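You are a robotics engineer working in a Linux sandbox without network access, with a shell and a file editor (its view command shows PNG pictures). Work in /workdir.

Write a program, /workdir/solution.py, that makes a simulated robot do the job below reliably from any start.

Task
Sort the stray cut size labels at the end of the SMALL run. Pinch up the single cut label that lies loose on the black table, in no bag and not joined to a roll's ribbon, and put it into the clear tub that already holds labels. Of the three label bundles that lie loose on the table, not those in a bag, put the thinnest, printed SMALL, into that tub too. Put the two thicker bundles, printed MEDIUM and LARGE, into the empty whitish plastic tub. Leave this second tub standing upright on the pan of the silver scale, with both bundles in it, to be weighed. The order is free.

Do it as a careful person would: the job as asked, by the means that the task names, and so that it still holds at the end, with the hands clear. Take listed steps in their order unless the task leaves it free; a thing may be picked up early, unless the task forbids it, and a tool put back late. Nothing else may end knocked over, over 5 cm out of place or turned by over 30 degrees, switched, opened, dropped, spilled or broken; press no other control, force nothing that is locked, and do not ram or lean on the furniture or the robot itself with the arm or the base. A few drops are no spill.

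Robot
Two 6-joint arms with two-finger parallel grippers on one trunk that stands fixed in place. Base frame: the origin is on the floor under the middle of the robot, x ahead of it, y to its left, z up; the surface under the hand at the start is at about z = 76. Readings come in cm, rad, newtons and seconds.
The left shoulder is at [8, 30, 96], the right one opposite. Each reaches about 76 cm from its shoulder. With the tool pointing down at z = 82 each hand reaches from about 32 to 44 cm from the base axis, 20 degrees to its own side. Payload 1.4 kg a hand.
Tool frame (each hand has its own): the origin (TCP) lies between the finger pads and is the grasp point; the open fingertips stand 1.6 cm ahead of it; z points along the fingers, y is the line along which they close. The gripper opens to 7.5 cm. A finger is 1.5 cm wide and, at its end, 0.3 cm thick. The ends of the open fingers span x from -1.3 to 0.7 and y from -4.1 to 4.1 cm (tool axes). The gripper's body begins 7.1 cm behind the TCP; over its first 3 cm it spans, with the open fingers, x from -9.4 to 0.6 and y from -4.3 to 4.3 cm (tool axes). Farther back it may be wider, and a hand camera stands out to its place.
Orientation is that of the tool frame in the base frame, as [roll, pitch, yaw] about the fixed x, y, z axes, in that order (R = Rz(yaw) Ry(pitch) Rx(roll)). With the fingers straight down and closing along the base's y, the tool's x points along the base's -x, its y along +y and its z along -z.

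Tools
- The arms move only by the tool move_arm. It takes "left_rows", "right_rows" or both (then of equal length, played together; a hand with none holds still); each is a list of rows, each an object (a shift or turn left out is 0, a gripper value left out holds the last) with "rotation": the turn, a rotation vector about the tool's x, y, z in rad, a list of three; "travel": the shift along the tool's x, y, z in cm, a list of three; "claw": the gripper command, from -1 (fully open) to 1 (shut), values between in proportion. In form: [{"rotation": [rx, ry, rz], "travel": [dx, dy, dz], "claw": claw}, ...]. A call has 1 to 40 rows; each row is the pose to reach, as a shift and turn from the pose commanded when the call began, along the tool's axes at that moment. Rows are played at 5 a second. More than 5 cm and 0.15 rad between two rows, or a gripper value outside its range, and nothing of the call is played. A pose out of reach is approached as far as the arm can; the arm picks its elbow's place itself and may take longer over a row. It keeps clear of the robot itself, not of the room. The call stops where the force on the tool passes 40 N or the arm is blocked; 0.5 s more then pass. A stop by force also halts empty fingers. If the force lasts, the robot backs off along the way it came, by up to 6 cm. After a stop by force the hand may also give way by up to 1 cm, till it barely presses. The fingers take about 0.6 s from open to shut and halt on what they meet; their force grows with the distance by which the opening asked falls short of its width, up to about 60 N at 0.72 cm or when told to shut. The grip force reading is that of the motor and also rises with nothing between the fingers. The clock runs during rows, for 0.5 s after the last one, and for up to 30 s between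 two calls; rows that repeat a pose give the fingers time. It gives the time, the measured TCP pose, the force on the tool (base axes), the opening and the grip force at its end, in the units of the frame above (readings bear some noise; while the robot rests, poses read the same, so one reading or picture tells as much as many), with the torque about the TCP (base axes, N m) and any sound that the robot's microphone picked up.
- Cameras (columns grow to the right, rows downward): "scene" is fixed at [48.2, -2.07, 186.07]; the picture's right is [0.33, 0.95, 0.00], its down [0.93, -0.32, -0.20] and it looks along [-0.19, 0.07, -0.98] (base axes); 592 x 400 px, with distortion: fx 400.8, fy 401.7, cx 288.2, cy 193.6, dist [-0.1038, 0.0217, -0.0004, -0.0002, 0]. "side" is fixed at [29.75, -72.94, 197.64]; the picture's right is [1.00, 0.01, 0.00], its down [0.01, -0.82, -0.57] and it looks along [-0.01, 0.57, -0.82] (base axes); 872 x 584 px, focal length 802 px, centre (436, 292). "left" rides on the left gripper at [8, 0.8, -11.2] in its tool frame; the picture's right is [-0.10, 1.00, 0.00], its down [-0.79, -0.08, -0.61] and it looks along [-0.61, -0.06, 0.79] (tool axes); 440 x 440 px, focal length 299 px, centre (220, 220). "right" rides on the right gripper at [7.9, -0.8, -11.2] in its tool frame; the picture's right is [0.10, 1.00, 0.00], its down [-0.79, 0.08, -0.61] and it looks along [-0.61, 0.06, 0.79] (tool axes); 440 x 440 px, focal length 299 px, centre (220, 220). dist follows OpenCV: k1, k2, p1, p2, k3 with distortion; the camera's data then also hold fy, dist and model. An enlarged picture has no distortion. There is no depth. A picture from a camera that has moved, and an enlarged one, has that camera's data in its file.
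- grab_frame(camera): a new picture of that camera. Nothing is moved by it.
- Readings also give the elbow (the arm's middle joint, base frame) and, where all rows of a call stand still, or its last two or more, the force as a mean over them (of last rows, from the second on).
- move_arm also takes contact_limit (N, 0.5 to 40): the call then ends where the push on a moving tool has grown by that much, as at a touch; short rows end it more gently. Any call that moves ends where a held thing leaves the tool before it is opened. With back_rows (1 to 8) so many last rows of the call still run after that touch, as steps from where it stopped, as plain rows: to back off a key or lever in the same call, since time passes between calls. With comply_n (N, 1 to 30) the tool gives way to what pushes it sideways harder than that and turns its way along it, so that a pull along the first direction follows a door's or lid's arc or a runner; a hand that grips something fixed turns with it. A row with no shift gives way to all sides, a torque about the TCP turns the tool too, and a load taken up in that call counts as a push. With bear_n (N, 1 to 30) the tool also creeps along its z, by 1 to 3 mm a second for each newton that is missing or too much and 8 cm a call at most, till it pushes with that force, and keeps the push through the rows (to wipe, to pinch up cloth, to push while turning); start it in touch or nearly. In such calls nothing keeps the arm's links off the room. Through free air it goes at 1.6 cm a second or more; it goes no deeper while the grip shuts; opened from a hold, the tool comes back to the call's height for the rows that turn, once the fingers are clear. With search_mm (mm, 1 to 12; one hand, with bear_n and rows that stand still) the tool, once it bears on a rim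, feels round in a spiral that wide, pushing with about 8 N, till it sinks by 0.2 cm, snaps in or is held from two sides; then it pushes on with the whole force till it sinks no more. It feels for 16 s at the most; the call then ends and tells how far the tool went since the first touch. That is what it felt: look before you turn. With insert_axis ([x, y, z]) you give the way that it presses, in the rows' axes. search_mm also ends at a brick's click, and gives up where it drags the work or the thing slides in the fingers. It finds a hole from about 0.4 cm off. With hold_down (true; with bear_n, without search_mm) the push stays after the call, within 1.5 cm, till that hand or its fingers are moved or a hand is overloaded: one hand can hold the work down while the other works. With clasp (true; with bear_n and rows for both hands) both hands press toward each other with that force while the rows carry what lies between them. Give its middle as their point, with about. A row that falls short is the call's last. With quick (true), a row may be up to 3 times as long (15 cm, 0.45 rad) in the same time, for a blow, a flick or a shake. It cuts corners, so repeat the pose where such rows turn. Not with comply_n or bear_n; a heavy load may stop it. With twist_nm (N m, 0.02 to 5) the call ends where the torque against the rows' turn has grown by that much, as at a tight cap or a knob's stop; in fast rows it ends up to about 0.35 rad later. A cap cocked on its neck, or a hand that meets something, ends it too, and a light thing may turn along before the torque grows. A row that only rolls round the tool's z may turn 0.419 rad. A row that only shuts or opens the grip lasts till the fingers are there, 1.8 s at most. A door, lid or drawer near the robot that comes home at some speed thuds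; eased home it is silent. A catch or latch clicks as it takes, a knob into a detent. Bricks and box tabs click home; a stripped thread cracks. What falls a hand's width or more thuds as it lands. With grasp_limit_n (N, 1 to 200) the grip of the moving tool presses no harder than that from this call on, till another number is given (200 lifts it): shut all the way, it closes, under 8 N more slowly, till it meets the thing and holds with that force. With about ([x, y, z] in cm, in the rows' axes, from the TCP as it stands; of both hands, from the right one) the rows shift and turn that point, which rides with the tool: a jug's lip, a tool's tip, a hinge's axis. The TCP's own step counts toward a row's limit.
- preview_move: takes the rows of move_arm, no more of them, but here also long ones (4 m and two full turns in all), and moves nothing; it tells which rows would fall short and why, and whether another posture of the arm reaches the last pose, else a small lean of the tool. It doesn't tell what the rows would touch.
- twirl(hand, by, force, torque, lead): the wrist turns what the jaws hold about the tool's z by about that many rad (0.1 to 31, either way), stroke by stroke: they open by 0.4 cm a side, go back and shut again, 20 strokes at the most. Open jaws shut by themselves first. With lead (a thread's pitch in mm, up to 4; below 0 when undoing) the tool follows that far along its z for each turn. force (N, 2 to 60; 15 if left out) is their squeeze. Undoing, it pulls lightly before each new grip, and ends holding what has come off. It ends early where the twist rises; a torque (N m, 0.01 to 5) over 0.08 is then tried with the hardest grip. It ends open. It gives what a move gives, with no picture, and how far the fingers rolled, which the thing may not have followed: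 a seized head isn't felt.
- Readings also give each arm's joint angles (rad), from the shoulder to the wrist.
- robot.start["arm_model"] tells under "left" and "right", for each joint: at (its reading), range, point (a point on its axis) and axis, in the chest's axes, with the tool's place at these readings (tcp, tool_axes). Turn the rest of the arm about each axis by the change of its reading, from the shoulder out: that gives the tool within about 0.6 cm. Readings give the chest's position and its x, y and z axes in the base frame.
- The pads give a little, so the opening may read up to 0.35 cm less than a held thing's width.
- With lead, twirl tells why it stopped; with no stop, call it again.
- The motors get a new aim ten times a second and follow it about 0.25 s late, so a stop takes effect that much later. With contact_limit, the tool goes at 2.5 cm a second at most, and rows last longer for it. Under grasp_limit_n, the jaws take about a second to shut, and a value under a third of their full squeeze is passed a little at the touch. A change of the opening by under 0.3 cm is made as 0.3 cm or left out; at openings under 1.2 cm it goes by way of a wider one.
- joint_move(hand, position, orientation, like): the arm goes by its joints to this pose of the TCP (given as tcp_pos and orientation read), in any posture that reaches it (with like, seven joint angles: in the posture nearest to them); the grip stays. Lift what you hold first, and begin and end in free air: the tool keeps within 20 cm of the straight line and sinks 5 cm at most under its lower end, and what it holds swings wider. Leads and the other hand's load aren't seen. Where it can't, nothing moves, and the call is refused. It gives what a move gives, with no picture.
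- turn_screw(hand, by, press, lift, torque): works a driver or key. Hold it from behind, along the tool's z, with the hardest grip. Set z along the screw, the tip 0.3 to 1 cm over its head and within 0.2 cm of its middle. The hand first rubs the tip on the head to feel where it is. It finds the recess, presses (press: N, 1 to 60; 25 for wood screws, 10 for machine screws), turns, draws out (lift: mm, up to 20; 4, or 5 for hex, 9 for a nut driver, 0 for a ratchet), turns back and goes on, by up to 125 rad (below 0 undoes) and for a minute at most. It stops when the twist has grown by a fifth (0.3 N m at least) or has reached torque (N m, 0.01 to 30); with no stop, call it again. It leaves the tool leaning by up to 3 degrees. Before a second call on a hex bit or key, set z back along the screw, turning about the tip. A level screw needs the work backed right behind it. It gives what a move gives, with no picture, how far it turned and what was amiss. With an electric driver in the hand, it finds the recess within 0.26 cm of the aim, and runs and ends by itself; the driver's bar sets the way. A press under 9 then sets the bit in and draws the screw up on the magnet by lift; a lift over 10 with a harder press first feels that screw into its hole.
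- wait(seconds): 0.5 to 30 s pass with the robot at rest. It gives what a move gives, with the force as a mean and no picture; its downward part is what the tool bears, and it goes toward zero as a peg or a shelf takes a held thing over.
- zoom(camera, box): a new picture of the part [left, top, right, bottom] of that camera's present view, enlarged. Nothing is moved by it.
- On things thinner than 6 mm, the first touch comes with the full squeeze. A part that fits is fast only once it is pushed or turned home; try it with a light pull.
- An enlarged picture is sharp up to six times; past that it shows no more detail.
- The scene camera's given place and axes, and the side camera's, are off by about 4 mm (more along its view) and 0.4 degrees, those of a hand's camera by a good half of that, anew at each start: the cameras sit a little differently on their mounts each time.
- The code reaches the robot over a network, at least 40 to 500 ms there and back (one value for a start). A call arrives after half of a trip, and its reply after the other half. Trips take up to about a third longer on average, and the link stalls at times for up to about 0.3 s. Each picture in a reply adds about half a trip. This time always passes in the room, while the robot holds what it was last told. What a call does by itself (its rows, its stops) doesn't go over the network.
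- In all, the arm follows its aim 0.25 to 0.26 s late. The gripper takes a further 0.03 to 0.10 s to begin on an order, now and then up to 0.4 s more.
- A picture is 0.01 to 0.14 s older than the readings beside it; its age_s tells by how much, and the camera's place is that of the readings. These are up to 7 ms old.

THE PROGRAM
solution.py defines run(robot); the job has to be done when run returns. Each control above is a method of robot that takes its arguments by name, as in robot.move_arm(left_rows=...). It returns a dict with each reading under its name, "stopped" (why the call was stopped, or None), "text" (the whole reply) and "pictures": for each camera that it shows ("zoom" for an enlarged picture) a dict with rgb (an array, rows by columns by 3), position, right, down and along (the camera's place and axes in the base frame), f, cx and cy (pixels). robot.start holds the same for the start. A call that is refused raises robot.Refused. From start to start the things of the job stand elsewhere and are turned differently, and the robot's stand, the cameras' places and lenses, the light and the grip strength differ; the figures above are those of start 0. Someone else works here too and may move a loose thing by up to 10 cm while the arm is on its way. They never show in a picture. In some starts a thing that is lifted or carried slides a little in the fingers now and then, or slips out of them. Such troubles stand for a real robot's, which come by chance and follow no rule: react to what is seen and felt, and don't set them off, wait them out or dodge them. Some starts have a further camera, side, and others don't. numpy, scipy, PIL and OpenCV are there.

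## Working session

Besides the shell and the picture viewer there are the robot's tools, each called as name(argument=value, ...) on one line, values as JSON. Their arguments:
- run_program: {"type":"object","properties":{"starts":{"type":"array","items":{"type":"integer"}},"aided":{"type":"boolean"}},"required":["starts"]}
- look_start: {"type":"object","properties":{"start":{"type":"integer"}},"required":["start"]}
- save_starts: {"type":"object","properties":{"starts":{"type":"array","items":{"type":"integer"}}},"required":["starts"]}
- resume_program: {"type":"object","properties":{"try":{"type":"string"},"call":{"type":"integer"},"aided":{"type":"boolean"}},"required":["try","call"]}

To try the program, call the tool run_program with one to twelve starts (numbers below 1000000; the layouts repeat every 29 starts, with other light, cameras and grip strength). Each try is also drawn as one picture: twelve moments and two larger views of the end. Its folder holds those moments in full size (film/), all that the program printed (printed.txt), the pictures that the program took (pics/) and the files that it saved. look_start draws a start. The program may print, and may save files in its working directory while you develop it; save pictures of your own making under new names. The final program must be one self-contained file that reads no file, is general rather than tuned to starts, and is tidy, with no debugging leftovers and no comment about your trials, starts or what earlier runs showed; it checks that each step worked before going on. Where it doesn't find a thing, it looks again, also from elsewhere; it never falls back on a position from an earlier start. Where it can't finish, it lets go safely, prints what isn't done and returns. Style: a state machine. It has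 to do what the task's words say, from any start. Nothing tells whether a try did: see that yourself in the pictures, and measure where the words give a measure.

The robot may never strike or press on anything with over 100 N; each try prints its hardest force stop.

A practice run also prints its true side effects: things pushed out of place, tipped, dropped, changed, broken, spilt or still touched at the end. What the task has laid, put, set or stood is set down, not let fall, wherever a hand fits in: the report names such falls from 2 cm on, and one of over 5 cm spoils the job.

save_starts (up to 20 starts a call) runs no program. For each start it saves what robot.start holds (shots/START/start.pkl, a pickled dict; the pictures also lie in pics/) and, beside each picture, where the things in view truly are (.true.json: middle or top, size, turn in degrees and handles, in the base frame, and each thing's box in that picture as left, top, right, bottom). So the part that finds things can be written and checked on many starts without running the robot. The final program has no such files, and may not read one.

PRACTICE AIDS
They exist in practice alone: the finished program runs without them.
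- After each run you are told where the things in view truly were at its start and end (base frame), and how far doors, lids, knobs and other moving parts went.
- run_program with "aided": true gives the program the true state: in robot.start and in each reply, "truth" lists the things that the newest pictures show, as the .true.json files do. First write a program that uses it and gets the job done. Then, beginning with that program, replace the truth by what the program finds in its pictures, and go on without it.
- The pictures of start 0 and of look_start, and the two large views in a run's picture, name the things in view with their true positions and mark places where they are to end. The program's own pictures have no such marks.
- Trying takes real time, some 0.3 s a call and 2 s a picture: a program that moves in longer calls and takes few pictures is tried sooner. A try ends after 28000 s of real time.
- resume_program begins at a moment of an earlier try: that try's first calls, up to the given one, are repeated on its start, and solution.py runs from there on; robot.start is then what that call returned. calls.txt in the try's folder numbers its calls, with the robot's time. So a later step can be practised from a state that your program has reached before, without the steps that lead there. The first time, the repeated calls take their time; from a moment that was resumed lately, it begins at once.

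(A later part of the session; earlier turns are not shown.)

run_program(starts=[40,41,42,43,44,45,46,49], aided=true)

```text
start 40: the program ran to its end; ended at 563 s after 363 calls; force stops 0; side effects: none; picture: runs/022_start40/film.png
truly, at the start (base frame, cm): single cut label middle [32.5, -20.0, 76.0], its own corners [[31.4, -16.9, 76.0], [29.2, -19.6, 76.0], [33.6, -23.1, 76.1], [35.8, -20.3, 76.0]], 100% lying open; label tub middle [52.3, -19.2, 81.9], turned -90.0 degrees; bundle of 100 SMALL labels middle [32.7, 11.1, 76.8], turned -139.0 degrees; bundle of 150 MEDIUM labels middle [31.6, 19.0, 77.2], turned -177.0 degrees; spare tub middle [47.0, 22.0, 81.9], turned -90.0 degrees; bundle of 200 LARGE labels middle [36.1, 27.1, 77.6], turned 2.0 degrees; kitchen scale pan top [64.0, 26.8, 77.8], turned 0.0 degrees; fourth label of the ribbon middle [43.1, -25.7, 80.9], its own corners [[41.0, -23.7, 80.1], [40.5, -27.2, 80.1], [45.3, -27.8, 80.3], [45.8, -24.3, 80.3]], 99% lying open; label roll middle [43.1, -25.7, 78.7], turned -97.0 degrees; care label middle [38.1, -34.8, 76.7], its own corners [[35.1, -33.4, 76.6], [35.4, -36.8, 76.6], [41.0, -36.2, 76.4], [40.6, -32.7, 76.3]], 100% lying open; third label of the ribbon middle [45.2, -26.0, 77.8], its own corners [[45.8, -24.3, 80.3], [45.4, -27.8, 80.3], [43.2, -27.5, 76.0], [43.7, -24.1, 76.0]], 54% lying open; care label middle [41.2, -33.0, 76.2], its own corners [[44.5, -33.6, 76.0], [43.3, -30.4, 76.1], [38.0, -32.2, 76.1], [39.2, -35.5, 76.2]], 100% lying open; size label middle [41.1, -34.8, 76.5], its own corners [[38.0, -33.4, 77.1], [38.4, -36.9, 76.8], [44.1, -36.2, 76.5], [43.7, -32.7, 76.6]], 100% lying open; brand label middle [44.5, -34.2, 76.9], its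 own corners [[42.5, -36.9, 76.8], [45.9, -37.1, 77.0], [46.3, -31.5, 76.5], [42.8, -31.3, 76.3]], 100% lying open; brand label middle [44.2, -33.8, 76.7], its own corners [[43.4, -30.5, 76.3], [41.0, -33.0, 76.4], [44.9, -37.0, 76.8], [47.4, -34.5, 77.0]], 100% lying open; brand label middle [39.3, -34.7, 76.1], its own corners [[38.5, -37.9, 76.1], [41.8, -36.9, 76.0], [40.2, -31.5, 76.1], [36.9, -32.5, 76.1]], 100% lying open
truly, at the end (base frame, cm): single cut label middle [52.3, -19.3, 76.9], its own corners [[53.2, -16.2, 76.9], [49.8, -17.1, 76.7], [51.4, -22.4, 77.0], [54.7, -21.3, 77.4]], 100% lying open; label tub middle [52.1, -18.9, 81.9], turned -89.0 degrees; bundle of 100 SMALL labels middle [51.2, -18.8, 77.5], turned 102.0 degrees; bundle of 150 MEDIUM labels middle [63.4, 25.0, 79.4], turned -121.0 degrees; spare tub middle [64.7, 26.0, 83.7], turned -107.0 degrees; bundle of 200 LARGE labels middle [63.1, 24.1, 82.2], turned -128.0 degrees; kitchen scale pan top [64.0, 26.8, 77.8], turned 0.0 degrees; concrete weight middle [43.2, 61.1, 78.6], turned -90.0 degrees; brand label middle [38.9, -37.9, 76.1], its own corners [[38.4, -34.6, 76.0], [35.7, -36.9, 76.1], [39.4, -41.1, 76.1], [42.0, -38.9, 76.1]], 100% lying open; care label middle [41.8, -42.0, 76.2], its own corners [[42.6, -45.2, 76.3], [45.1, -42.7, 76.3], [41.1, -38.7, 76.0], [38.6, -41.2, 76.1]], 100% lying open; care label middle [38.1, -34.8, 76.7], its own corners [[35.1, -33.4, 76.6], [35.4, -36.8, 76.6], [41.0, -36.2, 76.4], [40.6, -32.7, 76.3]], 100% lying open; size label middle [40.0, -36.7, 76.8], its own corners [[39.2, -39.8, 76.7], [42.5, -38.7, 76.4], [40.8, -33.4, 77.2], [37.5, -34.5, 77.4]], 100% lying open; care label middle [40.3, -37.3, 76.2], its own corners [[38.2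, -34.7, 76.2], [37.0, -38.0, 76.2], [42.3, -39.9, 76.2], [43.5, -36.6, 76.2]], 100% lying open; care label middle [43.9, -43.2, 76.2], its own corners [[46.5, -45.2, 76.0], [46.9, -41.8, 76.1], [41.3, -41.0, 76.0], [40.9, -44.6, 76.2]], 100% lying open; care label middle [42.6, -38.6, 76.4], its own corners [[45.4, -40.3, 76.4], [45.3, -36.8, 76.6], [39.7, -37.0, 76.3], [39.8, -40.5, 76.1]], 100% lying open; care label middle [44.1, -40.0, 76.4], its own corners [[41.8, -42.4, 76.5], [45.2, -43.1, 76.5], [46.4, -37.6, 76.6], [43.0, -36.9, 76.4]], 100% lying open
truly, parts that move: kitchen scale tare button slides from 0 (shut) to 2 (open) mm: -0 at the start, -0 to -0 on the way, -0 at the end; top thread box lid turns from 0 (shut) to 150 (open) degrees: -0 at the start, -0 to -0 on the way, -0 at the end; middle thread box lid turns from 0 (shut) to 150 (open) degrees: -0 at the start, -0 to -0 on the way, -0 at the end
label: the item is not where it was
label: the label cannot be found
label: the label cannot be found
label: the label cannot be found
label: the label cannot be found
Not done: the label is not at the label tub.

start 41: the program ran to its end; ended at 335 s after 235 calls; force stops 0; side effects: none; picture: runs/022_start41/film.png
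truly, at the start (base frame, cm): single cut label middle [32.5, -25.0, 76.0], its own corners [[31.4, -21.9, 76.0], [29.2, -24.6, 76.0], [33.6, -28.1, 76.1], [35.8, -25.3, 76.0]], 100% lying open; label tub middle [52.3, -24.2, 81.9], turned -90.0 degrees; bundle of 100 SMALL labels middle [31.8, 6.1, 76.8], turned -80.0 degrees; bundle of 150 MEDIUM labels middle [35.1, 13.6, 77.2], turned -58.0 degrees; spare tub middle [47.0, 17.0, 81.9], turned -90.0 degrees; bundle of 200 LARGE labels middle [35.8, 31.5, 77.6], turned 147.0 degrees; kitchen scale pan top [64.0, 21.8, 77.8], turned 0.0 degrees; fourth label of the ribbon middle [43.1, -30.7, 80.9], its own corners [[41.0, -28.7, 80.1], [40.5, -32.2, 80.1], [45.3, -32.8, 80.3], [45.8, -29.3, 80.3]], 99% lying open; label roll middle [43.1, -30.7, 78.7], turned -97.0 degrees; third label of the ribbon middle [45.2, -31.0, 77.8], its own corners [[45.8, -29.3, 80.3], [45.4, -32.8, 80.3], [43.2, -32.5, 76.0], [43.7, -29.1, 76.0]], 54% lying open; second label of the ribbon middle [40.6, -30.4, 76.0], its own corners [[43.6, -29.1, 76.0], [43.2, -32.5, 76.0], [37.6, -31.8, 76.0], [38.1, -28.4, 76.0]], 100% lying open; end label of the ribbon middle [35.0, -29.7, 76.0], its own corners [[38.0, -28.4, 76.0], [37.6, -31.8, 76.0], [32.0, -31.1, 76.0], [32.4, -27.7, 76.0]], 100% lying open; care label middle [41.2, -38.0, 76.2], its own corners [[44.5, -38.6, 76.0], [43.3, -35.4, 76.1], [38.0, -37.2, 76.1], [39.2, -40.5, 76.2]], 100% lying open; brand label middle [45.1, -36.6, 76.1], its own corners [[48.3, -37.3, 76.1], [47.2, -34.0, 76.1], [41.8, -35.8, 76.2], [43.0, -39.1, 76.2]], 100% lying open; care label middle [38.1, -39.8, 76.7], its own corners [[35.1, -38.4, 76.6], [35.4, -41.8, 76.6], [41.0, -41.2, 76.4], [40.6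, -37.7, 76.3]], 100% lying open; brand label middle [44.2, -38.8, 76.7], its own corners [[43.4, -35.5, 76.3], [41.0, -38.0, 76.4], [44.9, -42.0, 76.8], [47.4, -39.5, 77.0]], 100% lying open
truly, at the end (base frame, cm): single cut label middle [52.7, -24.7, 76.9], its own corners [[54.1, -21.7, 76.9], [50.7, -22.3, 76.7], [51.3, -27.3, 77.3], [54.7, -26.9, 77.5]], 100% lying open; label tub middle [52.8, -24.2, 81.9], turned -92.0 degrees; bundle of 100 SMALL labels middle [52.8, -24.0, 77.5], turned -82.0 degrees; bundle of 150 MEDIUM labels middle [63.8, 21.9, 82.6], turned 73.0 degrees; spare tub middle [64.0, 21.6, 83.7], turned -89.0 degrees; bundle of 200 LARGE labels middle [63.2, 22.0, 79.8], turned 75.0 degrees; kitchen scale pan top [64.0, 21.8, 77.8], turned 0.0 degrees; concrete weight middle [43.2, 56.1, 78.6], turned -90.0 degrees; brand label middle [38.9, -42.9, 76.1], its own corners [[38.4, -39.6, 76.0], [35.7, -41.9, 76.1], [39.4, -46.1, 76.1], [42.0, -43.9, 76.1]], 100% lying open; care label middle [38.1, -39.8, 76.7], its own corners [[35.1, -38.4, 76.6], [35.4, -41.8, 76.6], [41.0, -41.2, 76.4], [40.6, -37.7, 76.3]], 100% lying open; size label middle [38.0, -39.9, 76.3], its own corners [[34.8, -39.2, 76.7], [35.9, -42.5, 76.5], [41.3, -40.6, 76.3], [40.1, -37.3, 76.2]], 100% lying open; size label middle [40.0, -41.7, 76.8], its own corners [[39.2, -44.8, 76.7], [42.5, -43.7, 76.4], [40.8, -38.4, 77.2], [37.5, -39.5, 77.4]], 100% lying open; care label middle [41.8, -47.0, 76.2], its own corners [[42.6, -50.2, 76.3], [45.1, -47.7, 76.3], [41.1, -43.7, 76.0], [38.6, -46.2, 76.1]], 100% lying open; care label middle [40.3, -42.3, 76.2], its own corners [[38.2, -39.7, 76.2], [37.0, -43.0, 76.2], [42.3, -44.9, 76.2], [43.5, -41.6, 76.2]], 100%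 lying open; brand label middle [39.3, -39.7, 76.1], its own corners [[38.5, -42.9, 76.1], [41.8, -41.9, 76.0], [40.2, -36.5, 76.1], [36.9, -37.5, 76.1]], 100% lying open; care label middle [43.9, -48.2, 76.2], its own corners [[46.5, -50.2, 76.0], [46.9, -46.8, 76.1], [41.3, -46.0, 76.0], [40.9, -49.6, 76.2]], 100% lying open
truly, parts that move: kitchen scale tare button slides from 0 (shut) to 2 (open) mm: -0 at the start, -0 to -0 on the way, -0 at the end; top thread box lid turns from 0 (shut) to 150 (open) degrees: -0 at the start, -0 to -0 on the way, -0 at the end
label: the item is not where it was
label: the item is not where it was
label: the item is not where it was
label: the item is not where it was
label: the item is not where it was
Not done: the label is not at the label tub.

start 42: the program ran to its end; ended at 263 s after 195 calls; force stops 0; side effects: none; picture: runs/022_start42/film.png
truly, at the start (base frame, cm): single cut label middle [27.5, -20.0, 76.0], its own corners [[26.4, -16.9, 76.0], [24.2, -19.6, 76.0], [28.6, -23.1, 76.1], [30.8, -20.3, 76.0]], 100% lying open; label tub middle [47.3, -19.2, 81.9], turned -90.0 degrees; bundle of 100 SMALL labels middle [29.0, 11.0, 76.8], turned -90.0 degrees; bundle of 150 MEDIUM labels middle [26.2, 16.9, 77.2], turned -101.0 degrees; spare tub middle [42.0, 22.0, 81.9], turned -90.0 degrees; bundle of 200 LARGE labels middle [30.3, 33.8, 77.6], turned 70.0 degrees; kitchen scale pan top [59.0, 26.8, 77.8], turned 0.0 degrees; fourth label of the ribbon middle [38.1, -25.7, 80.9], its own corners [[36.0, -23.7, 80.1], [35.5, -27.2, 80.1], [40.3, -27.8, 80.3], [40.8, -24.3, 80.3]], 99% lying open; label roll middle [38.1, -25.7, 78.7], turned -97.0 degrees; brand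 label middle [39.5, -34.2, 76.9], its own corners [[37.5, -36.9, 76.8], [40.9, -37.1, 77.0], [41.3, -31.5, 76.5], [37.8, -31.3, 76.3]], 100% lying open; brand label middle [39.2, -33.8, 76.7], its own corners [[38.4, -30.5, 76.3], [36.0, -33.0, 76.4], [39.9, -37.0, 76.8], [42.4, -34.5, 77.0]], 100% lying open; care label middle [42.6, -32.3, 76.5], its own corners [[43.7, -35.4, 76.8], [45.9, -32.6, 76.5], [41.5, -29.2, 76.4], [39.3, -31.8, 76.2]], 100% lying open; size label middle [41.2, -32.9, 76.4], its own corners [[42.0, -29.7, 76.3], [38.7, -30.8, 76.1], [40.3, -36.1, 76.4], [43.7, -35.0, 76.7]], 100% lying open; brand label middle [40.1, -31.6, 76.1], its own corners [[43.3, -32.3, 76.1], [42.2, -29.0, 76.1], [36.8, -30.8, 76.2], [38.0, -34.1, 76.2]], 100% lying open; brand label middle [42.7, -34.8, 77.1], its own corners [[39.7, -33.6, 77.2], [40.3, -37.1, 77.1], [45.8, -36.0, 76.6], [45.2, -32.6, 76.9]], 100% lying open; care label middle [40.9, -35.2, 76.7], its own corners [[43.7, -33.5, 76.7], [40.6, -31.9, 76.5], [38.1, -37.0, 76.5], [41.2, -38.5, 76.7]], 100% lying open
truly, at the end (base frame, cm): single cut label middle [49.2, -20.1, 76.9], its own corners [[50.3, -17.4, 76.8], [46.9, -18.2, 76.7], [47.8, -22.1, 77.1], [51.2, -21.7, 77.7]], 100% lying open; label tub middle [47.9, -19.2, 81.9], turned -94.0 degrees; bundle of 100 SMALL labels middle [48.6, -19.3, 77.5], turned 103.0 degrees; bundle of 150 MEDIUM labels middle [59.6, 27.0, 82.6], turned -19.0 degrees; spare tub middle [60.1, 27.1, 83.7], turned -97.0 degrees; bundle of 200 LARGE labels middle [59.4, 28.1, 79.8], turned 74.0 degrees; kitchen scale pan top [59.0, 26.8, 77.8], turned 0.0 degrees; concrete weight middle [38.2, 61.1, 78.6], turned -90.0 degrees; care label middle [36.8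, -42.0, 76.2], its own corners [[37.6, -45.2, 76.3], [40.1, -42.7, 76.3], [36.1, -38.7, 76.0], [33.6, -41.2, 76.1]], 100% lying open; brand label middle [33.9, -37.9, 76.1], its own corners [[33.4, -34.6, 76.0], [30.7, -36.9, 76.1], [34.4, -41.1, 76.1], [37.0, -38.9, 76.1]], 100% lying open; care label middle [38.9, -43.2, 76.2], its own corners [[41.5, -45.2, 76.0], [41.9, -41.8, 76.1], [36.3, -41.0, 76.0], [35.9, -44.6, 76.2]], 100% lying open; size label middle [35.0, -36.7, 76.8], its own corners [[34.2, -39.8, 76.7], [37.5, -38.7, 76.4], [35.8, -33.4, 77.2], [32.5, -34.5, 77.4]], 100% lying open; care label middle [35.3, -37.3, 76.2], its own corners [[33.2, -34.7, 76.2], [32.0, -38.0, 76.2], [37.3, -39.9, 76.2], [38.5, -36.6, 76.2]], 100% lying open; care label middle [33.1, -34.8, 76.7], its own corners [[30.1, -33.4, 76.6], [30.4, -36.8, 76.6], [36.0, -36.2, 76.4], [35.6, -32.7, 76.3]], 100% lying open; size label middle [33.0, -34.9, 76.3], its own corners [[29.8, -34.2, 76.7], [30.9, -37.5, 76.5], [36.3, -35.6, 76.3], [35.1, -32.3, 76.2]], 100% lying open; care label middle [37.6, -38.6, 76.4], its own corners [[40.4, -40.3, 76.4], [40.3, -36.8, 76.6], [34.7, -37.0, 76.3], [34.8, -40.5, 76.1]], 100% lying open
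truly, parts that move: kitchen scale tare button slides from 0 (shut) to 2 (open) mm: -0 at the start, -0 to -0 on the way, -0 at the end; top thread box lid turns from 0 (shut) to 150 (open) degrees: -0 at the start, -0 to -0 on the way, -0 at the end; middle thread box lid turns from 0 (shut) to 150 (open) degrees: -0 at the start, -0 to -0 on the way, -0 at the end
MEDIUM: the item is not where it was
Done.

start 43: the program ran to its end; ended at 315 s after 179 calls; force stops 0; side effects: none; picture: runs/022_start43/film.png
truly, at the start (base frame, cm): single cut label middle [27.5, -20.0, 76.0], its own corners [[26.4, -16.9, 76.0], [24.2, -19.6, 76.0], [28.6, -23.1, 76.1], [30.8, -20.3, 76.0]], 100% lying open; label tub middle [47.3, -19.2, 81.9], turned -90.0 degrees; bundle of 100 SMALL labels middle [26.5, 14.7, 76.8], turned 140.0 degrees; bundle of 150 MEDIUM labels middle [29.8, 21.8, 77.2], turned 87.0 degrees; spare tub middle [42.0, 22.0, 81.9], turned -90.0 degrees; bundle of 200 LARGE labels middle [29.5, 30.4, 77.6], turned 150.0 degrees; kitchen scale pan top [59.0, 26.8, 77.8], turned 0.0 degrees; fourth label of the ribbon middle [38.1, -25.7, 80.9], its own corners [[36.0, -23.7, 80.1], [35.5, -27.2, 80.1], [40.3, -27.8, 80.3], [40.8, -24.3, 80.3]], 99% lying open; label roll middle [38.1, -25.7, 78.7], turned -97.0 degrees; third label of the ribbon middle [40.2, -26.0, 77.8], its own corners [[40.8, -24.3, 80.3], [40.4, -27.8, 80.3], [38.2, -27.5, 76.0], [38.7, -24.1, 76.0]], 54% lying open; brand label middle [39.5, -34.2, 76.9], its own corners [[37.5, -36.9, 76.8], [40.9, -37.1, 77.0], [41.3, -31.5, 76.5], [37.8, -31.3, 76.3]], 100% lying open; care label middle [42.6, -32.3, 76.5], its own corners [[43.7, -35.4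, 76.8], [45.9, -32.6, 76.5], [41.5, -29.2, 76.4], [39.3, -31.8, 76.2]], 100% lying open; brand label middle [39.2, -33.8, 76.7], its own corners [[38.4, -30.5, 76.3], [36.0, -33.0, 76.4], [39.9, -37.0, 76.8], [42.4, -34.5, 77.0]], 100% lying open; brand label middle [40.1, -31.6, 76.1], its own corners [[43.3, -32.3, 76.1], [42.2, -29.0, 76.1], [36.8, -30.8, 76.2], [38.0, -34.1, 76.2]], 100% lying open; size label middle [41.2, -32.9, 76.4], its own corners [[42.0, -29.7, 76.3], [38.7, -30.8, 76.1], [40.3, -36.1, 76.4], [43.7, -35.0, 76.7]], 100% lying open; brand label middle [42.7, -34.8, 77.1], its own corners [[39.7, -33.6, 77.2], [40.3, -37.1, 77.1], [45.8, -36.0, 76.6], [45.2, -32.6, 76.9]], 100% lying open
truly, at the end (base frame, cm): single cut label middle [47.2, -20.7, 76.9], its own corners [[48.2, -17.7, 76.8], [44.9, -18.6, 76.6], [46.1, -23.5, 77.7], [49.5, -22.6, 77.8]], 100% lying open; label tub middle [47.2, -19.4, 81.9], turned -91.0 degrees; bundle of 100 SMALL labels middle [46.4, -19.7, 77.5], turned 104.0 degrees; bundle of 150 MEDIUM labels middle [58.7, 26.0, 82.6], turned 160.0 degrees; spare tub middle [59.0, 26.6, 83.7], turned -91.0 degrees; bundle of 200 LARGE labels middle [58.0, 27.0, 79.8], turned 76.0 degrees; kitchen scale pan top [59.0, 26.8, 77.8], turned 0.0 degrees; concrete weight middle [38.2, 61.1, 78.6], turned -90.0 degrees; care label middle [36.8, -42.0, 76.2], its own corners [[37.6, -45.2, 76.3], [40.1, -42.7, 76.3], [36.1, -38.7, 76.0], [33.6, -41.2, 76.1]], 100% lying open; brand label middle [33.9, -37.9, 76.1], its own corners [[33.4, -34.6, 76.0], [30.7, -36.9, 76.1], [34.4, -41.1, 76.1], [37.0, -38.9, 76.1]], 100% lying open; care label middle [38.9, -43.2, 76.2], its own corners [[41.5, -45.2, 76.0], [41.9, -41.8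, 76.1], [36.3, -41.0, 76.0], [35.9, -44.6, 76.2]], 100% lying open; size label middle [35.0, -36.7, 76.8], its own corners [[34.2, -39.8, 76.7], [37.5, -38.7, 76.4], [35.8, -33.4, 77.2], [32.5, -34.5, 77.4]], 100% lying open; care label middle [33.1, -34.8, 76.7], its own corners [[30.1, -33.4, 76.6], [30.4, -36.8, 76.6], [36.0, -36.2, 76.4], [35.6, -32.7, 76.3]], 100% lying open; care label middle [35.3, -37.3, 76.2], its own corners [[33.2, -34.7, 76.2], [32.0, -38.0, 76.2], [37.3, -39.9, 76.2], [38.5, -36.6, 76.2]], 100% lying open; size label middle [33.0, -34.9, 76.3], its own corners [[29.8, -34.2, 76.7], [30.9, -37.5, 76.5], [36.3, -35.6, 76.3], [35.1, -32.3, 76.2]], 100% lying open; care label middle [37.6, -38.6, 76.4], its own corners [[40.4, -40.3, 76.4], [40.3, -36.8, 76.6], [34.7, -37.0, 76.3], [34.8, -40.5, 76.1]], 100% lying open
truly, parts that move: kitchen scale tare button slides from 0 (shut) to 2 (open) mm: -0 at the start, -0 to -0 on the way, -0 at the end; top thread box lid turns from 0 (shut) to 150 (open) degrees: -0 at the start, -0 to -0 on the way, -0 at the end
Done.

start 44: the program ran to its end; ended at 259 s after 178 calls; force stops 0; side effects: none; picture: runs/022_start44/film.png
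truly, at the start (base frame, cm): single cut label middle [32.5, -20.0, 76.0], its own corners [[31.4, -16.9, 76.0], [29.2, -19.6, 76.0], [33.6, -23.1, 76.1], [35.8, -20.3, 76.0]], 100% lying open; label tub middle [52.3, -19.2, 81.9], turned -90.0 degrees; bundle of 100 SMALL labels middle [31.2, 12.2, 76.8], turned 118.0 degrees; bundle of 150 MEDIUM labels middle [35.3, 24.0, 77.2], turned 155.0 degrees; spare tub middle [47.0, 22.0, 81.9], turned -90.0 degrees; bundle of 200 LARGE labels middle [38.1, 38.4, 77.6], turned 84.0 degrees; kitchen scale pan top [64.0, 26.8, 77.8], turned 0.0 degrees; fourth label of the ribbon middle [43.1, -25.7, 80.9], its own corners [[41.0, -23.7, 80.1], [40.5, -27.2, 80.1], [45.3, -27.8, 80.3], [45.8, -24.3, 80.3]], 99% lying open; label roll middle [43.1, -25.7, 78.7], turned -97.0 degrees; care label middle [38.1, -34.8, 76.7], its own corners [[35.1, -33.4, 76.6], [35.4, -36.8, 76.6], [41.0, -36.2, 76.4], [40.6, -32.7, 76.3]], 100% lying open; care label middle [41.2, -33.0, 76.2], its own corners [[44.5, -33.6, 76.0], [43.3, -30.4, 76.1], [38.0, -32.2, 76.1], [39.2, -35.5, 76.2]], 100% lying open; third label of the ribbon middle [45.2, -26.0, 77.8], its own corners [[45.8, -24.3, 80.3], [45.4, -27.8, 80.3], [43.2, -27.5, 76.0], [43.7, -24.1, 76.0]], 54% lying open; size label middle [41.1, -34.8, 76.5], its own corners [[38.0, -33.4, 77.1], [38.4, -36.9, 76.8], [44.1, -36.2, 76.5], [43.7, -32.7, 76.6]], 100% lying open; brand label middle [44.5, -34.2, 76.9], its own corners [[42.5, -36.9, 76.8], [45.9, -37.1, 77.0], [46.3, -31.5, 76.5], [42.8, -31.3, 76.3]], 100% lying open; brand label middle [44.2, -33.8, 76.7], its own corners [[43.4, -30.5, 76.3], [41.0, -33.0, 76.4], [44.9, -37.0, 76.8], [47.4, -34.5, 77.0]], 100% lying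 open; size label middle [38.0, -34.9, 76.3], its own corners [[34.8, -34.2, 76.7], [35.9, -37.5, 76.5], [41.3, -35.6, 76.3], [40.1, -32.3, 76.2]], 100% lying open
truly, at the end (base frame, cm): single cut label middle [53.9, -19.8, 76.8], its own corners [[55.3, -17.0, 76.8], [51.9, -17.5, 76.8], [52.6, -22.3, 77.2], [55.9, -21.9, 77.5]], 100% lying open; label tub middle [52.6, -19.1, 81.9], turned -90.0 degrees; bundle of 100 SMALL labels middle [53.7, -19.2, 77.5], turned 102.0 degrees; bundle of 150 MEDIUM labels middle [63.1, 26.5, 82.6], turned 74.0 degrees; spare tub middle [63.8, 26.5, 83.7], turned -92.0 degrees; bundle of 200 LARGE labels middle [63.0, 26.8, 79.8], turned 71.0 degrees; kitchen scale pan top [64.0, 26.8, 77.8], turned 0.0 degrees; concrete weight middle [43.2, 61.1, 78.6], turned -90.0 degrees; care label middle [41.8, -42.0, 76.2], its own corners [[42.6, -45.2, 76.3], [45.1, -42.7, 76.3], [41.1, -38.7, 76.0], [38.6, -41.2, 76.1]], 100% lying open; brand label middle [38.9, -37.9, 76.1], its own corners [[38.4, -34.6, 76.0], [35.7, -36.9, 76.1], [39.4, -41.1, 76.1], [42.0, -38.9, 76.1]], 100% lying open; care label middle [38.1, -34.8, 76.7], its own corners [[35.1, -33.4, 76.6], [35.4, -36.8, 76.6], [41.0, -36.2, 76.4], [40.6, -32.7, 76.3]], 100% lying open; size label middle [40.0, -36.7, 76.8], its own corners [[39.2, -39.8, 76.7], [42.5, -38.7, 76.4], [40.8, -33.4, 77.2], [37.5, -34.5, 77.4]], 100% lying open; care label middle [43.9, -43.2, 76.2], its own corners [[46.5, -45.2, 76.0], [46.9, -41.8, 76.1], [41.3, -41.0, 76.0], [40.9, -44.6, 76.2]], 100% lying open; size label middle [38.0, -34.9, 76.3], its own corners [[34.8, -34.2, 76.7], [35.9, -37.5, 76.5], [41.3, -35.6, 76.3], [40.1, -32.3, 76.2]], 100% lying open; care label middle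 [42.6, -38.6, 76.4], its own corners [[45.4, -40.3, 76.4], [45.3, -36.8, 76.6], [39.7, -37.0, 76.3], [39.8, -40.5, 76.1]], 100% lying open; care label middle [44.1, -40.0, 76.4], its own corners [[41.8, -42.4, 76.5], [45.2, -43.1, 76.5], [46.4, -37.6, 76.6], [43.0, -36.9, 76.4]], 100% lying open
truly, parts that move: kitchen scale tare button slides from 0 (shut) to 2 (open) mm: -0 at the start, -0 to -0 on the way, -0 at the end
Done.

start 45: the program ran to its end; ended at 331 s after 181 calls; force stops 0; side effects: none; picture: runs/022_start45/film.png
truly, at the start (base frame, cm): single cut label middle [32.5, -30.0, 76.0], its own corners [[31.4, -26.9, 76.0], [29.2, -29.6, 76.0], [33.6, -33.1, 76.1], [35.8, -30.3, 76.0]], 100% lying open; label tub middle [52.3, -29.2, 81.9], turned -90.0 degrees; bundle of 100 SMALL labels middle [34.0, 1.0, 76.8], turned -90.0 degrees; bundle of 150 MEDIUM labels middle [35.2, 8.6, 77.2], turned -65.0 degrees; spare tub middle [47.0, 12.0, 81.9], turned -90.0 degrees; bundle of 200 LARGE labels middle [35.5, 22.0, 77.6], turned 160.0 degrees; kitchen scale pan top [64.0, 16.8, 77.8], turned 0.0 degrees; fourth label of the ribbon middle [43.1, -35.7, 80.9], its own corners [[41.0, -33.7, 80.1], [40.5, -37.2, 80.1], [45.3, -37.8, 80.3], [45.8, -34.3, 80.3]], 99% lying open; label roll middle [43.1, -35.7, 78.7], turned -97.0 degrees; third label of the ribbon middle [45.2, -36.0, 77.8], its own corners [[45.8, -34.3, 80.3], [45.4, -37.8, 80.3], [43.2, -37.5, 76.0], [43.7, -34.1, 76.0]], 54% lying open; second label of the ribbon middle [40.6, -35.4, 76.0], its own corners [[43.6, -34.1, 76.0], [43.2, -37.5, 76.0], [37.6, -36.8, 76.0], [38.1, -33.4, 76.0]], 100% lying open; end label of the ribbon middle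 [35.0, -34.7, 76.0], its own corners [[38.0, -33.4, 76.0], [37.6, -36.8, 76.0], [32.0, -36.1, 76.0], [32.4, -32.7, 76.0]], 100% lying open; brand label middle [43.3, -21.4, 77.1], its own corners [[40.2, -20.6, 76.3], [41.4, -23.9, 76.1], [46.4, -22.2, 77.9], [45.2, -18.9, 78.2]], 100% lying open; brand label middle [41.6, -20.7, 76.7], its own corners [[44.5, -22.0, 77.1], [43.9, -18.7, 77.8], [38.6, -19.3, 76.1], [39.1, -22.8, 76.0]], 100% lying open; brand label middle [41.8, -20.4, 76.8], its own corners [[43.6, -23.2, 76.9], [45.0, -20.1, 77.8], [40.1, -17.5, 76.7], [38.6, -20.6, 76.1]], 100% lying open; size label middle [49.7, -30.1, 76.5], its own corners [[50.2, -26.9, 76.6], [47.0, -28.2, 76.5], [49.2, -33.4, 76.5], [52.4, -32.0, 76.5]], 100% lying open
truly, at the end (base frame, cm): single cut label middle [53.3, -29.9, 76.7], its own corners [[55.0, -27.1, 76.8], [51.6, -27.2, 76.8], [51.6, -32.7, 76.6], [55.1, -32.7, 76.6]], 100% lying open; label tub middle [52.8, -29.2, 81.9], turned -90.0 degrees; bundle of 100 SMALL labels middle [54.1, -29.3, 77.5], turned -88.0 degrees; bundle of 150 MEDIUM labels middle [63.3, 16.0, 82.6], turned 61.0 degrees; spare tub middle [63.7, 16.1, 83.7], turned -92.0 degrees; bundle of 200 LARGE labels middle [62.8, 16.7, 79.8], turned 63.0 degrees; kitchen scale pan top [64.0, 16.8, 77.8], turned 0.0 degrees; care label middle [38.1, -44.8, 76.7], its own corners [[35.1, -43.4, 76.6], [35.4, -46.8, 76.6], [41.0, -46.2, 76.4], [40.6, -42.7, 76.3]], 100% lying open; brand label middle [38.9, -47.9, 76.1], its own corners [[38.4, -44.6, 76.0], [35.7, -46.9, 76.1], [39.4, -51.1, 76.1], [42.0, -48.9, 76.1]], 100% lying open; size label middle [38.0, -44.9, 76.3], its own corners [[34.8, -44.2, 76.7], [35.9, -47.5, 76.5], [41.3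, -45.6, 76.3], [40.1, -42.3, 76.2]], 100% lying open; concrete weight middle [43.2, 51.1, 78.6], turned -90.0 degrees; size label middle [40.0, -46.7, 76.8], its own corners [[39.2, -49.8, 76.7], [42.5, -48.7, 76.4], [40.8, -43.4, 77.2], [37.5, -44.5, 77.4]], 100% lying open; care label middle [40.3, -47.3, 76.2], its own corners [[38.2, -44.7, 76.2], [37.0, -48.0, 76.2], [42.3, -49.9, 76.2], [43.5, -46.6, 76.2]], 100% lying open; brand label middle [39.3, -44.7, 76.1], its own corners [[38.5, -47.9, 76.1], [41.8, -46.9, 76.0], [40.2, -41.5, 76.1], [36.9, -42.5, 76.1]], 100% lying open; care label middle [41.8, -52.0, 76.2], its own corners [[42.6, -55.2, 76.3], [45.1, -52.7, 76.3], [41.1, -48.7, 76.0], [38.6, -51.2, 76.1]], 100% lying open; size label middle [41.1, -44.8, 76.5], its own corners [[38.0, -43.4, 77.1], [38.4, -46.9, 76.8], [44.1, -46.2, 76.5], [43.7, -42.7, 76.6]], 100% lying open
truly, parts that move: kitchen scale tare button slides from 0 (shut) to 2 (open) mm: -0 at the start, -0 to -0 on the way, -0 at the end
Done.

start 46: the program ran to its end; ended at 388 s after 226 calls; force stops 0; side effects: none; picture: runs/022_start46/film.png
truly, at the start (base frame, cm): single cut label middle [27.5, -25.0, 76.0], its own corners [[26.4, -21.9, 76.0], [24.2, -24.6, 76.0], [28.6, -28.1, 76.1], [30.8, -25.3, 76.0]], 100% lying open; label tub middle [47.3, -24.2, 81.9], turned -90.0 degrees; bundle of 100 SMALL labels middle [27.8, 6.6, 76.8], turned -93.0 degrees; bundle of 150 MEDIUM labels middle [27.0, 15.5, 77.2], turned -111.0 degrees; spare tub middle [41.1, 15.6, 81.9], turned -91.0 degrees; bundle of 200 LARGE labels middle [28.8, 24.5, 77.6], turned 158.0 degrees; kitchen scale pan top [59.0, 21.8, 77.8], turned 0.0 degrees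; fourth label of the ribbon middle [38.1, -30.7, 80.9], its own corners [[36.0, -28.7, 80.1], [35.5, -32.2, 80.1], [40.3, -32.8, 80.3], [40.8, -29.3, 80.3]], 99% lying open; label roll middle [38.1, -30.7, 78.7], turned -97.0 degrees; end label of the ribbon middle [30.0, -29.7, 76.0], its own corners [[33.0, -28.4, 76.0], [32.6, -31.8, 76.0], [27.0, -31.1, 76.0], [27.4, -27.7, 76.0]], 100% lying open; second label of the ribbon middle [35.6, -30.4, 76.0], its own corners [[38.6, -29.1, 76.0], [38.2, -32.5, 76.0], [32.6, -31.8, 76.0], [33.1, -28.4, 76.0]], 100% lying open; third label of the ribbon middle [40.2, -31.0, 77.8], its own corners [[40.8, -29.3, 80.3], [40.4, -32.8, 80.3], [38.2, -32.5, 76.0], [38.7, -29.1, 76.0]], 54% lying open; care label middle [33.1, -39.8, 76.7], its own corners [[30.1, -38.4, 76.6], [30.4, -41.8, 76.6], [36.0, -41.2, 76.4], [35.6, -37.7, 76.3]], 100% lying open; care label middle [36.2, -38.0, 76.2], its own corners [[39.5, -38.6, 76.0], [38.3, -35.4, 76.1], [33.0, -37.2, 76.1], [34.2, -40.5, 76.2]], 100% lying open; size label middle [33.0, -39.9, 76.3], its own corners [[29.8, -39.2, 76.7], [30.9, -42.5, 76.5], [36.3, -40.6, 76.3], [35.1, -37.3, 76.2]], 100% lying open; brand label middle [34.3, -39.7, 76.1], its own corners [[33.5, -42.9, 76.1], [36.8, -41.9, 76.0], [35.2, -36.5, 76.1], [31.9, -37.5, 76.1]], 100% lying open
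truly, at the end (base frame, cm): single cut label middle [47.7, -24.7, 77.3], its own corners [[49.0, -22.5, 77.2], [45.7, -23.5, 76.8], [46.6, -26.9, 76.6], [49.9, -26.2, 76.8]], 86% lying open; label tub middle [47.9, -24.2, 81.9], turned -94.0 degrees; bundle of 100 SMALL labels middle [27.8, 6.6, 76.8], turned -93.0 degrees; bundle of 150 MEDIUM labels middle [59.9, 20.6, 82.6], turned -33.0 degrees; spare tub middle [59.8, 21.1, 83.7], turned -94.0 degrees; bundle of 200 LARGE labels middle [60.4, 20.5, 79.8], turned 58.0 degrees; kitchen scale pan top [59.0, 21.8, 77.8], turned 0.0 degrees; concrete weight middle [38.2, 56.1, 78.6], turned -90.0 degrees; brand label middle [33.9, -42.9, 76.1], its own corners [[33.4, -39.6, 76.0], [30.7, -41.9, 76.1], [34.4, -46.1, 76.1], [37.0, -43.9, 76.1]], 100% lying open; care label middle [33.1, -39.8, 76.7], its own corners [[30.1, -38.4, 76.6], [30.4, -41.8, 76.6], [36.0, -41.2, 76.4], [35.6, -37.7, 76.3]], 100% lying open; size label middle [35.0, -41.7, 76.8], its own corners [[34.2, -44.8, 76.7], [37.5, -43.7, 76.4], [35.8, -38.4, 77.2], [32.5, -39.5, 77.4]], 100% lying open; care label middle [36.8, -47.0, 76.2], its own corners [[37.6, -50.2, 76.3], [40.1, -47.7, 76.3], [36.1, -43.7, 76.0], [33.6, -46.2, 76.1]], 100% lying open; size label middle [33.0, -39.9, 76.3], its own corners [[29.8, -39.2, 76.7], [30.9, -42.5, 76.5], [36.3, -40.6, 76.3], [35.1, -37.3, 76.2]], 100% lying open; care label middle [35.3, -42.3, 76.2], its own corners [[33.2, -39.7, 76.2], [32.0, -43.0, 76.2], [37.3, -44.9, 76.2], [38.5, -41.6, 76.2]], 100% lying open; brand label middle [34.3, -39.7, 76.1], its own corners [[33.5, -42.9, 76.1], [36.8, -41.9, 76.0], [35.2, -36.5, 76.1], [31.9, -37.5, 76.1]], 100% lying open; care label middle [37.6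, -43.6, 76.4], its own corners [[40.4, -45.3, 76.4], [40.3, -41.8, 76.6], [34.7, -42.0, 76.3], [34.8, -45.5, 76.1]], 100% lying open
truly, parts that move: kitchen scale tare button slides from 0 (shut) to 2 (open) mm: -0 at the start, -0 to -0 on the way, -0 at the end; top thread box lid turns from 0 (shut) to 150 (open) degrees: -0 at the start, -0 to -0 on the way, -0 at the end
LARGE: it is still between the fingers
SMALL: the item is not where it was
SMALL: the item is not where it was
SMALL: the item is not where it was
SMALL: the item is not where it was
SMALL: the item is not where it was
SMALL: the item is not where it was
Not done: the SMALL is not at the label tub.

start 49: the program ran to its end; ended at 315 s after 182 calls; force stops 0; side effects: none; picture: runs/022_start49/film.png
truly, at the start (base frame, cm): single cut label middle [32.5, -25.0, 76.0], its own corners [[31.4, -21.9, 76.0], [29.2, -24.6, 76.0], [33.6, -28.1, 76.1], [35.8, -25.3, 76.0]], 100% lying open; label tub middle [52.3, -24.2, 81.9], turned -90.0 degrees; bundle of 100 SMALL labels middle [33.8, 6.9, 76.8], turned 161.0 degrees; bundle of 150 MEDIUM labels middle [34.0, 14.0, 77.2], turned -90.0 degrees; spare tub middle [46.2, 27.8, 81.9], turned -174.0 degrees; bundle of 200 LARGE labels middle [31.6, 26.3, 77.6], turned 149.0 degrees; kitchen scale pan top [64.0, 21.8, 77.8], turned 0.0 degrees; fourth label of the ribbon middle [43.1, -30.7, 80.9], its own corners [[41.0, -28.7, 80.1], [40.5, -32.2, 80.1], [45.3, -32.8, 80.3], [45.8, -29.3, 80.3]], 99% lying open; label roll middle [43.1, -30.7, 78.7], turned -97.0 degrees; third label of the ribbon middle [45.2, -31.0, 77.8], its own corners [[45.8, -29.3, 80.3], [45.4, -32.8, 80.3], [43.2, -32.5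, 76.0], [43.7, -29.1, 76.0]], 54% lying open; second label of the ribbon middle [40.6, -30.4, 76.0], its own corners [[43.6, -29.1, 76.0], [43.2, -32.5, 76.0], [37.6, -31.8, 76.0], [38.1, -28.4, 76.0]], 100% lying open; end label of the ribbon middle [35.0, -29.7, 76.0], its own corners [[38.0, -28.4, 76.0], [37.6, -31.8, 76.0], [32.0, -31.1, 76.0], [32.4, -27.7, 76.0]], 100% lying open; care label middle [41.2, -38.0, 76.2], its own corners [[44.5, -38.6, 76.0], [43.3, -35.4, 76.1], [38.0, -37.2, 76.1], [39.2, -40.5, 76.2]], 100% lying open; brand label middle [45.1, -36.6, 76.1], its own corners [[48.3, -37.3, 76.1], [47.2, -34.0, 76.1], [41.8, -35.8, 76.2], [43.0, -39.1, 76.2]], 100% lying open; care label middle [38.1, -39.8, 76.7], its own corners [[35.1, -38.4, 76.6], [35.4, -41.8, 76.6], [41.0, -41.2, 76.4], [40.6, -37.7, 76.3]], 100% lying open; brand label middle [44.2, -38.8, 76.7], its own corners [[43.4, -35.5, 76.3], [41.0, -38.0, 76.4], [44.9, -42.0, 76.8], [47.4, -39.5, 77.0]], 100% lying open
truly, at the end (base frame, cm): single cut label middle [53.3, -25.7, 76.7], its own corners [[54.2, -22.6, 76.8], [50.9, -23.6, 76.7], [52.3, -28.8, 76.9], [55.7, -27.9, 76.9]], 100% lying open; label tub middle [52.8, -24.3, 81.9], turned -95.0 degrees; bundle of 100 SMALL labels middle [53.2, -25.0, 77.5], turned 95.0 degrees; bundle of 150 MEDIUM labels middle [64.2, 21.6, 82.6], turned -95.0 degrees; spare tub middle [64.4, 21.9, 83.7], turned -176.0 degrees; bundle of 200 LARGE labels middle [65.4, 21.7, 79.8], turned -94.0 degrees; kitchen scale pan top [64.0, 21.8, 77.8], turned 0.0 degrees; concrete weight middle [43.2, 56.1, 78.6], turned -90.0 degrees; brand label middle [38.9, -42.9, 76.1], its own corners [[38.4, -39.6, 76.0], [35.7, -41.9, 76.1], [39.4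, -46.1, 76.1], [42.0, -43.9, 76.1]], 100% lying open; care label middle [38.1, -39.8, 76.7], its own corners [[35.1, -38.4, 76.6], [35.4, -41.8, 76.6], [41.0, -41.2, 76.4], [40.6, -37.7, 76.3]], 100% lying open; size label middle [38.0, -39.9, 76.3], its own corners [[34.8, -39.2, 76.7], [35.9, -42.5, 76.5], [41.3, -40.6, 76.3], [40.1, -37.3, 76.2]], 100% lying open; size label middle [40.0, -41.7, 76.8], its own corners [[39.2, -44.8, 76.7], [42.5, -43.7, 76.4], [40.8, -38.4, 77.2], [37.5, -39.5, 77.4]], 100% lying open; care label middle [41.8, -47.0, 76.2], its own corners [[42.6, -50.2, 76.3], [45.1, -47.7, 76.3], [41.1, -43.7, 76.0], [38.6, -46.2, 76.1]], 100% lying open; care label middle [40.3, -42.3, 76.2], its own corners [[38.2, -39.7, 76.2], [37.0, -43.0, 76.2], [42.3, -44.9, 76.2], [43.5, -41.6, 76.2]], 100% lying open; brand label middle [39.3, -39.7, 76.1], its own corners [[38.5, -42.9, 76.1], [41.8, -41.9, 76.0], [40.2, -36.5, 76.1], [36.9, -37.5, 76.1]], 100% lying open; care label middle [42.6, -43.6, 76.4], its own corners [[45.4, -45.3, 76.4], [45.3, -41.8, 76.6], [39.7, -42.0, 76.3], [39.8, -45.5, 76.1]], 100% lying open
truly, parts that move: kitchen scale tare button slides from 0 (shut) to 2 (open) mm: -0 at the start, -0 to -0 on the way, -0 at the end; top thread box lid turns from 0 (shut) to 150 (open) degrees: -0 at the start, -0 to -0 on the way, -0 at the end
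Done.
```

```bash
cd /workdir && ls src dev && wc -l src/* && ls runs | tail -20
```

```text
dev:
__pycache__
build.py
fit0.py
fp.json
lay.py
lib.py
mont.py
rep.py
summ.py
t_first.py
t_id.py
t_lip.py
t_plan.py
t_scene.py
t_zoom.py
vis0.py
x_only.py
x_pinch.py
xs.sh

src:
__pycache__
p1_geometry.py
p2_vision.py
p3_arm.py
p4_plan.py
p5_scene.py
p6_job.py
      0 src/__pycache__
     98 src/p1_geometry.py
    390 src/p2_vision.py
    248 src/p3_arm.py
    134 src/p4_plan.py
    128 src/p5_scene.py
    300 src/p6_job.py
   1298 totalwc: src/__pycache__: Is a directory
```

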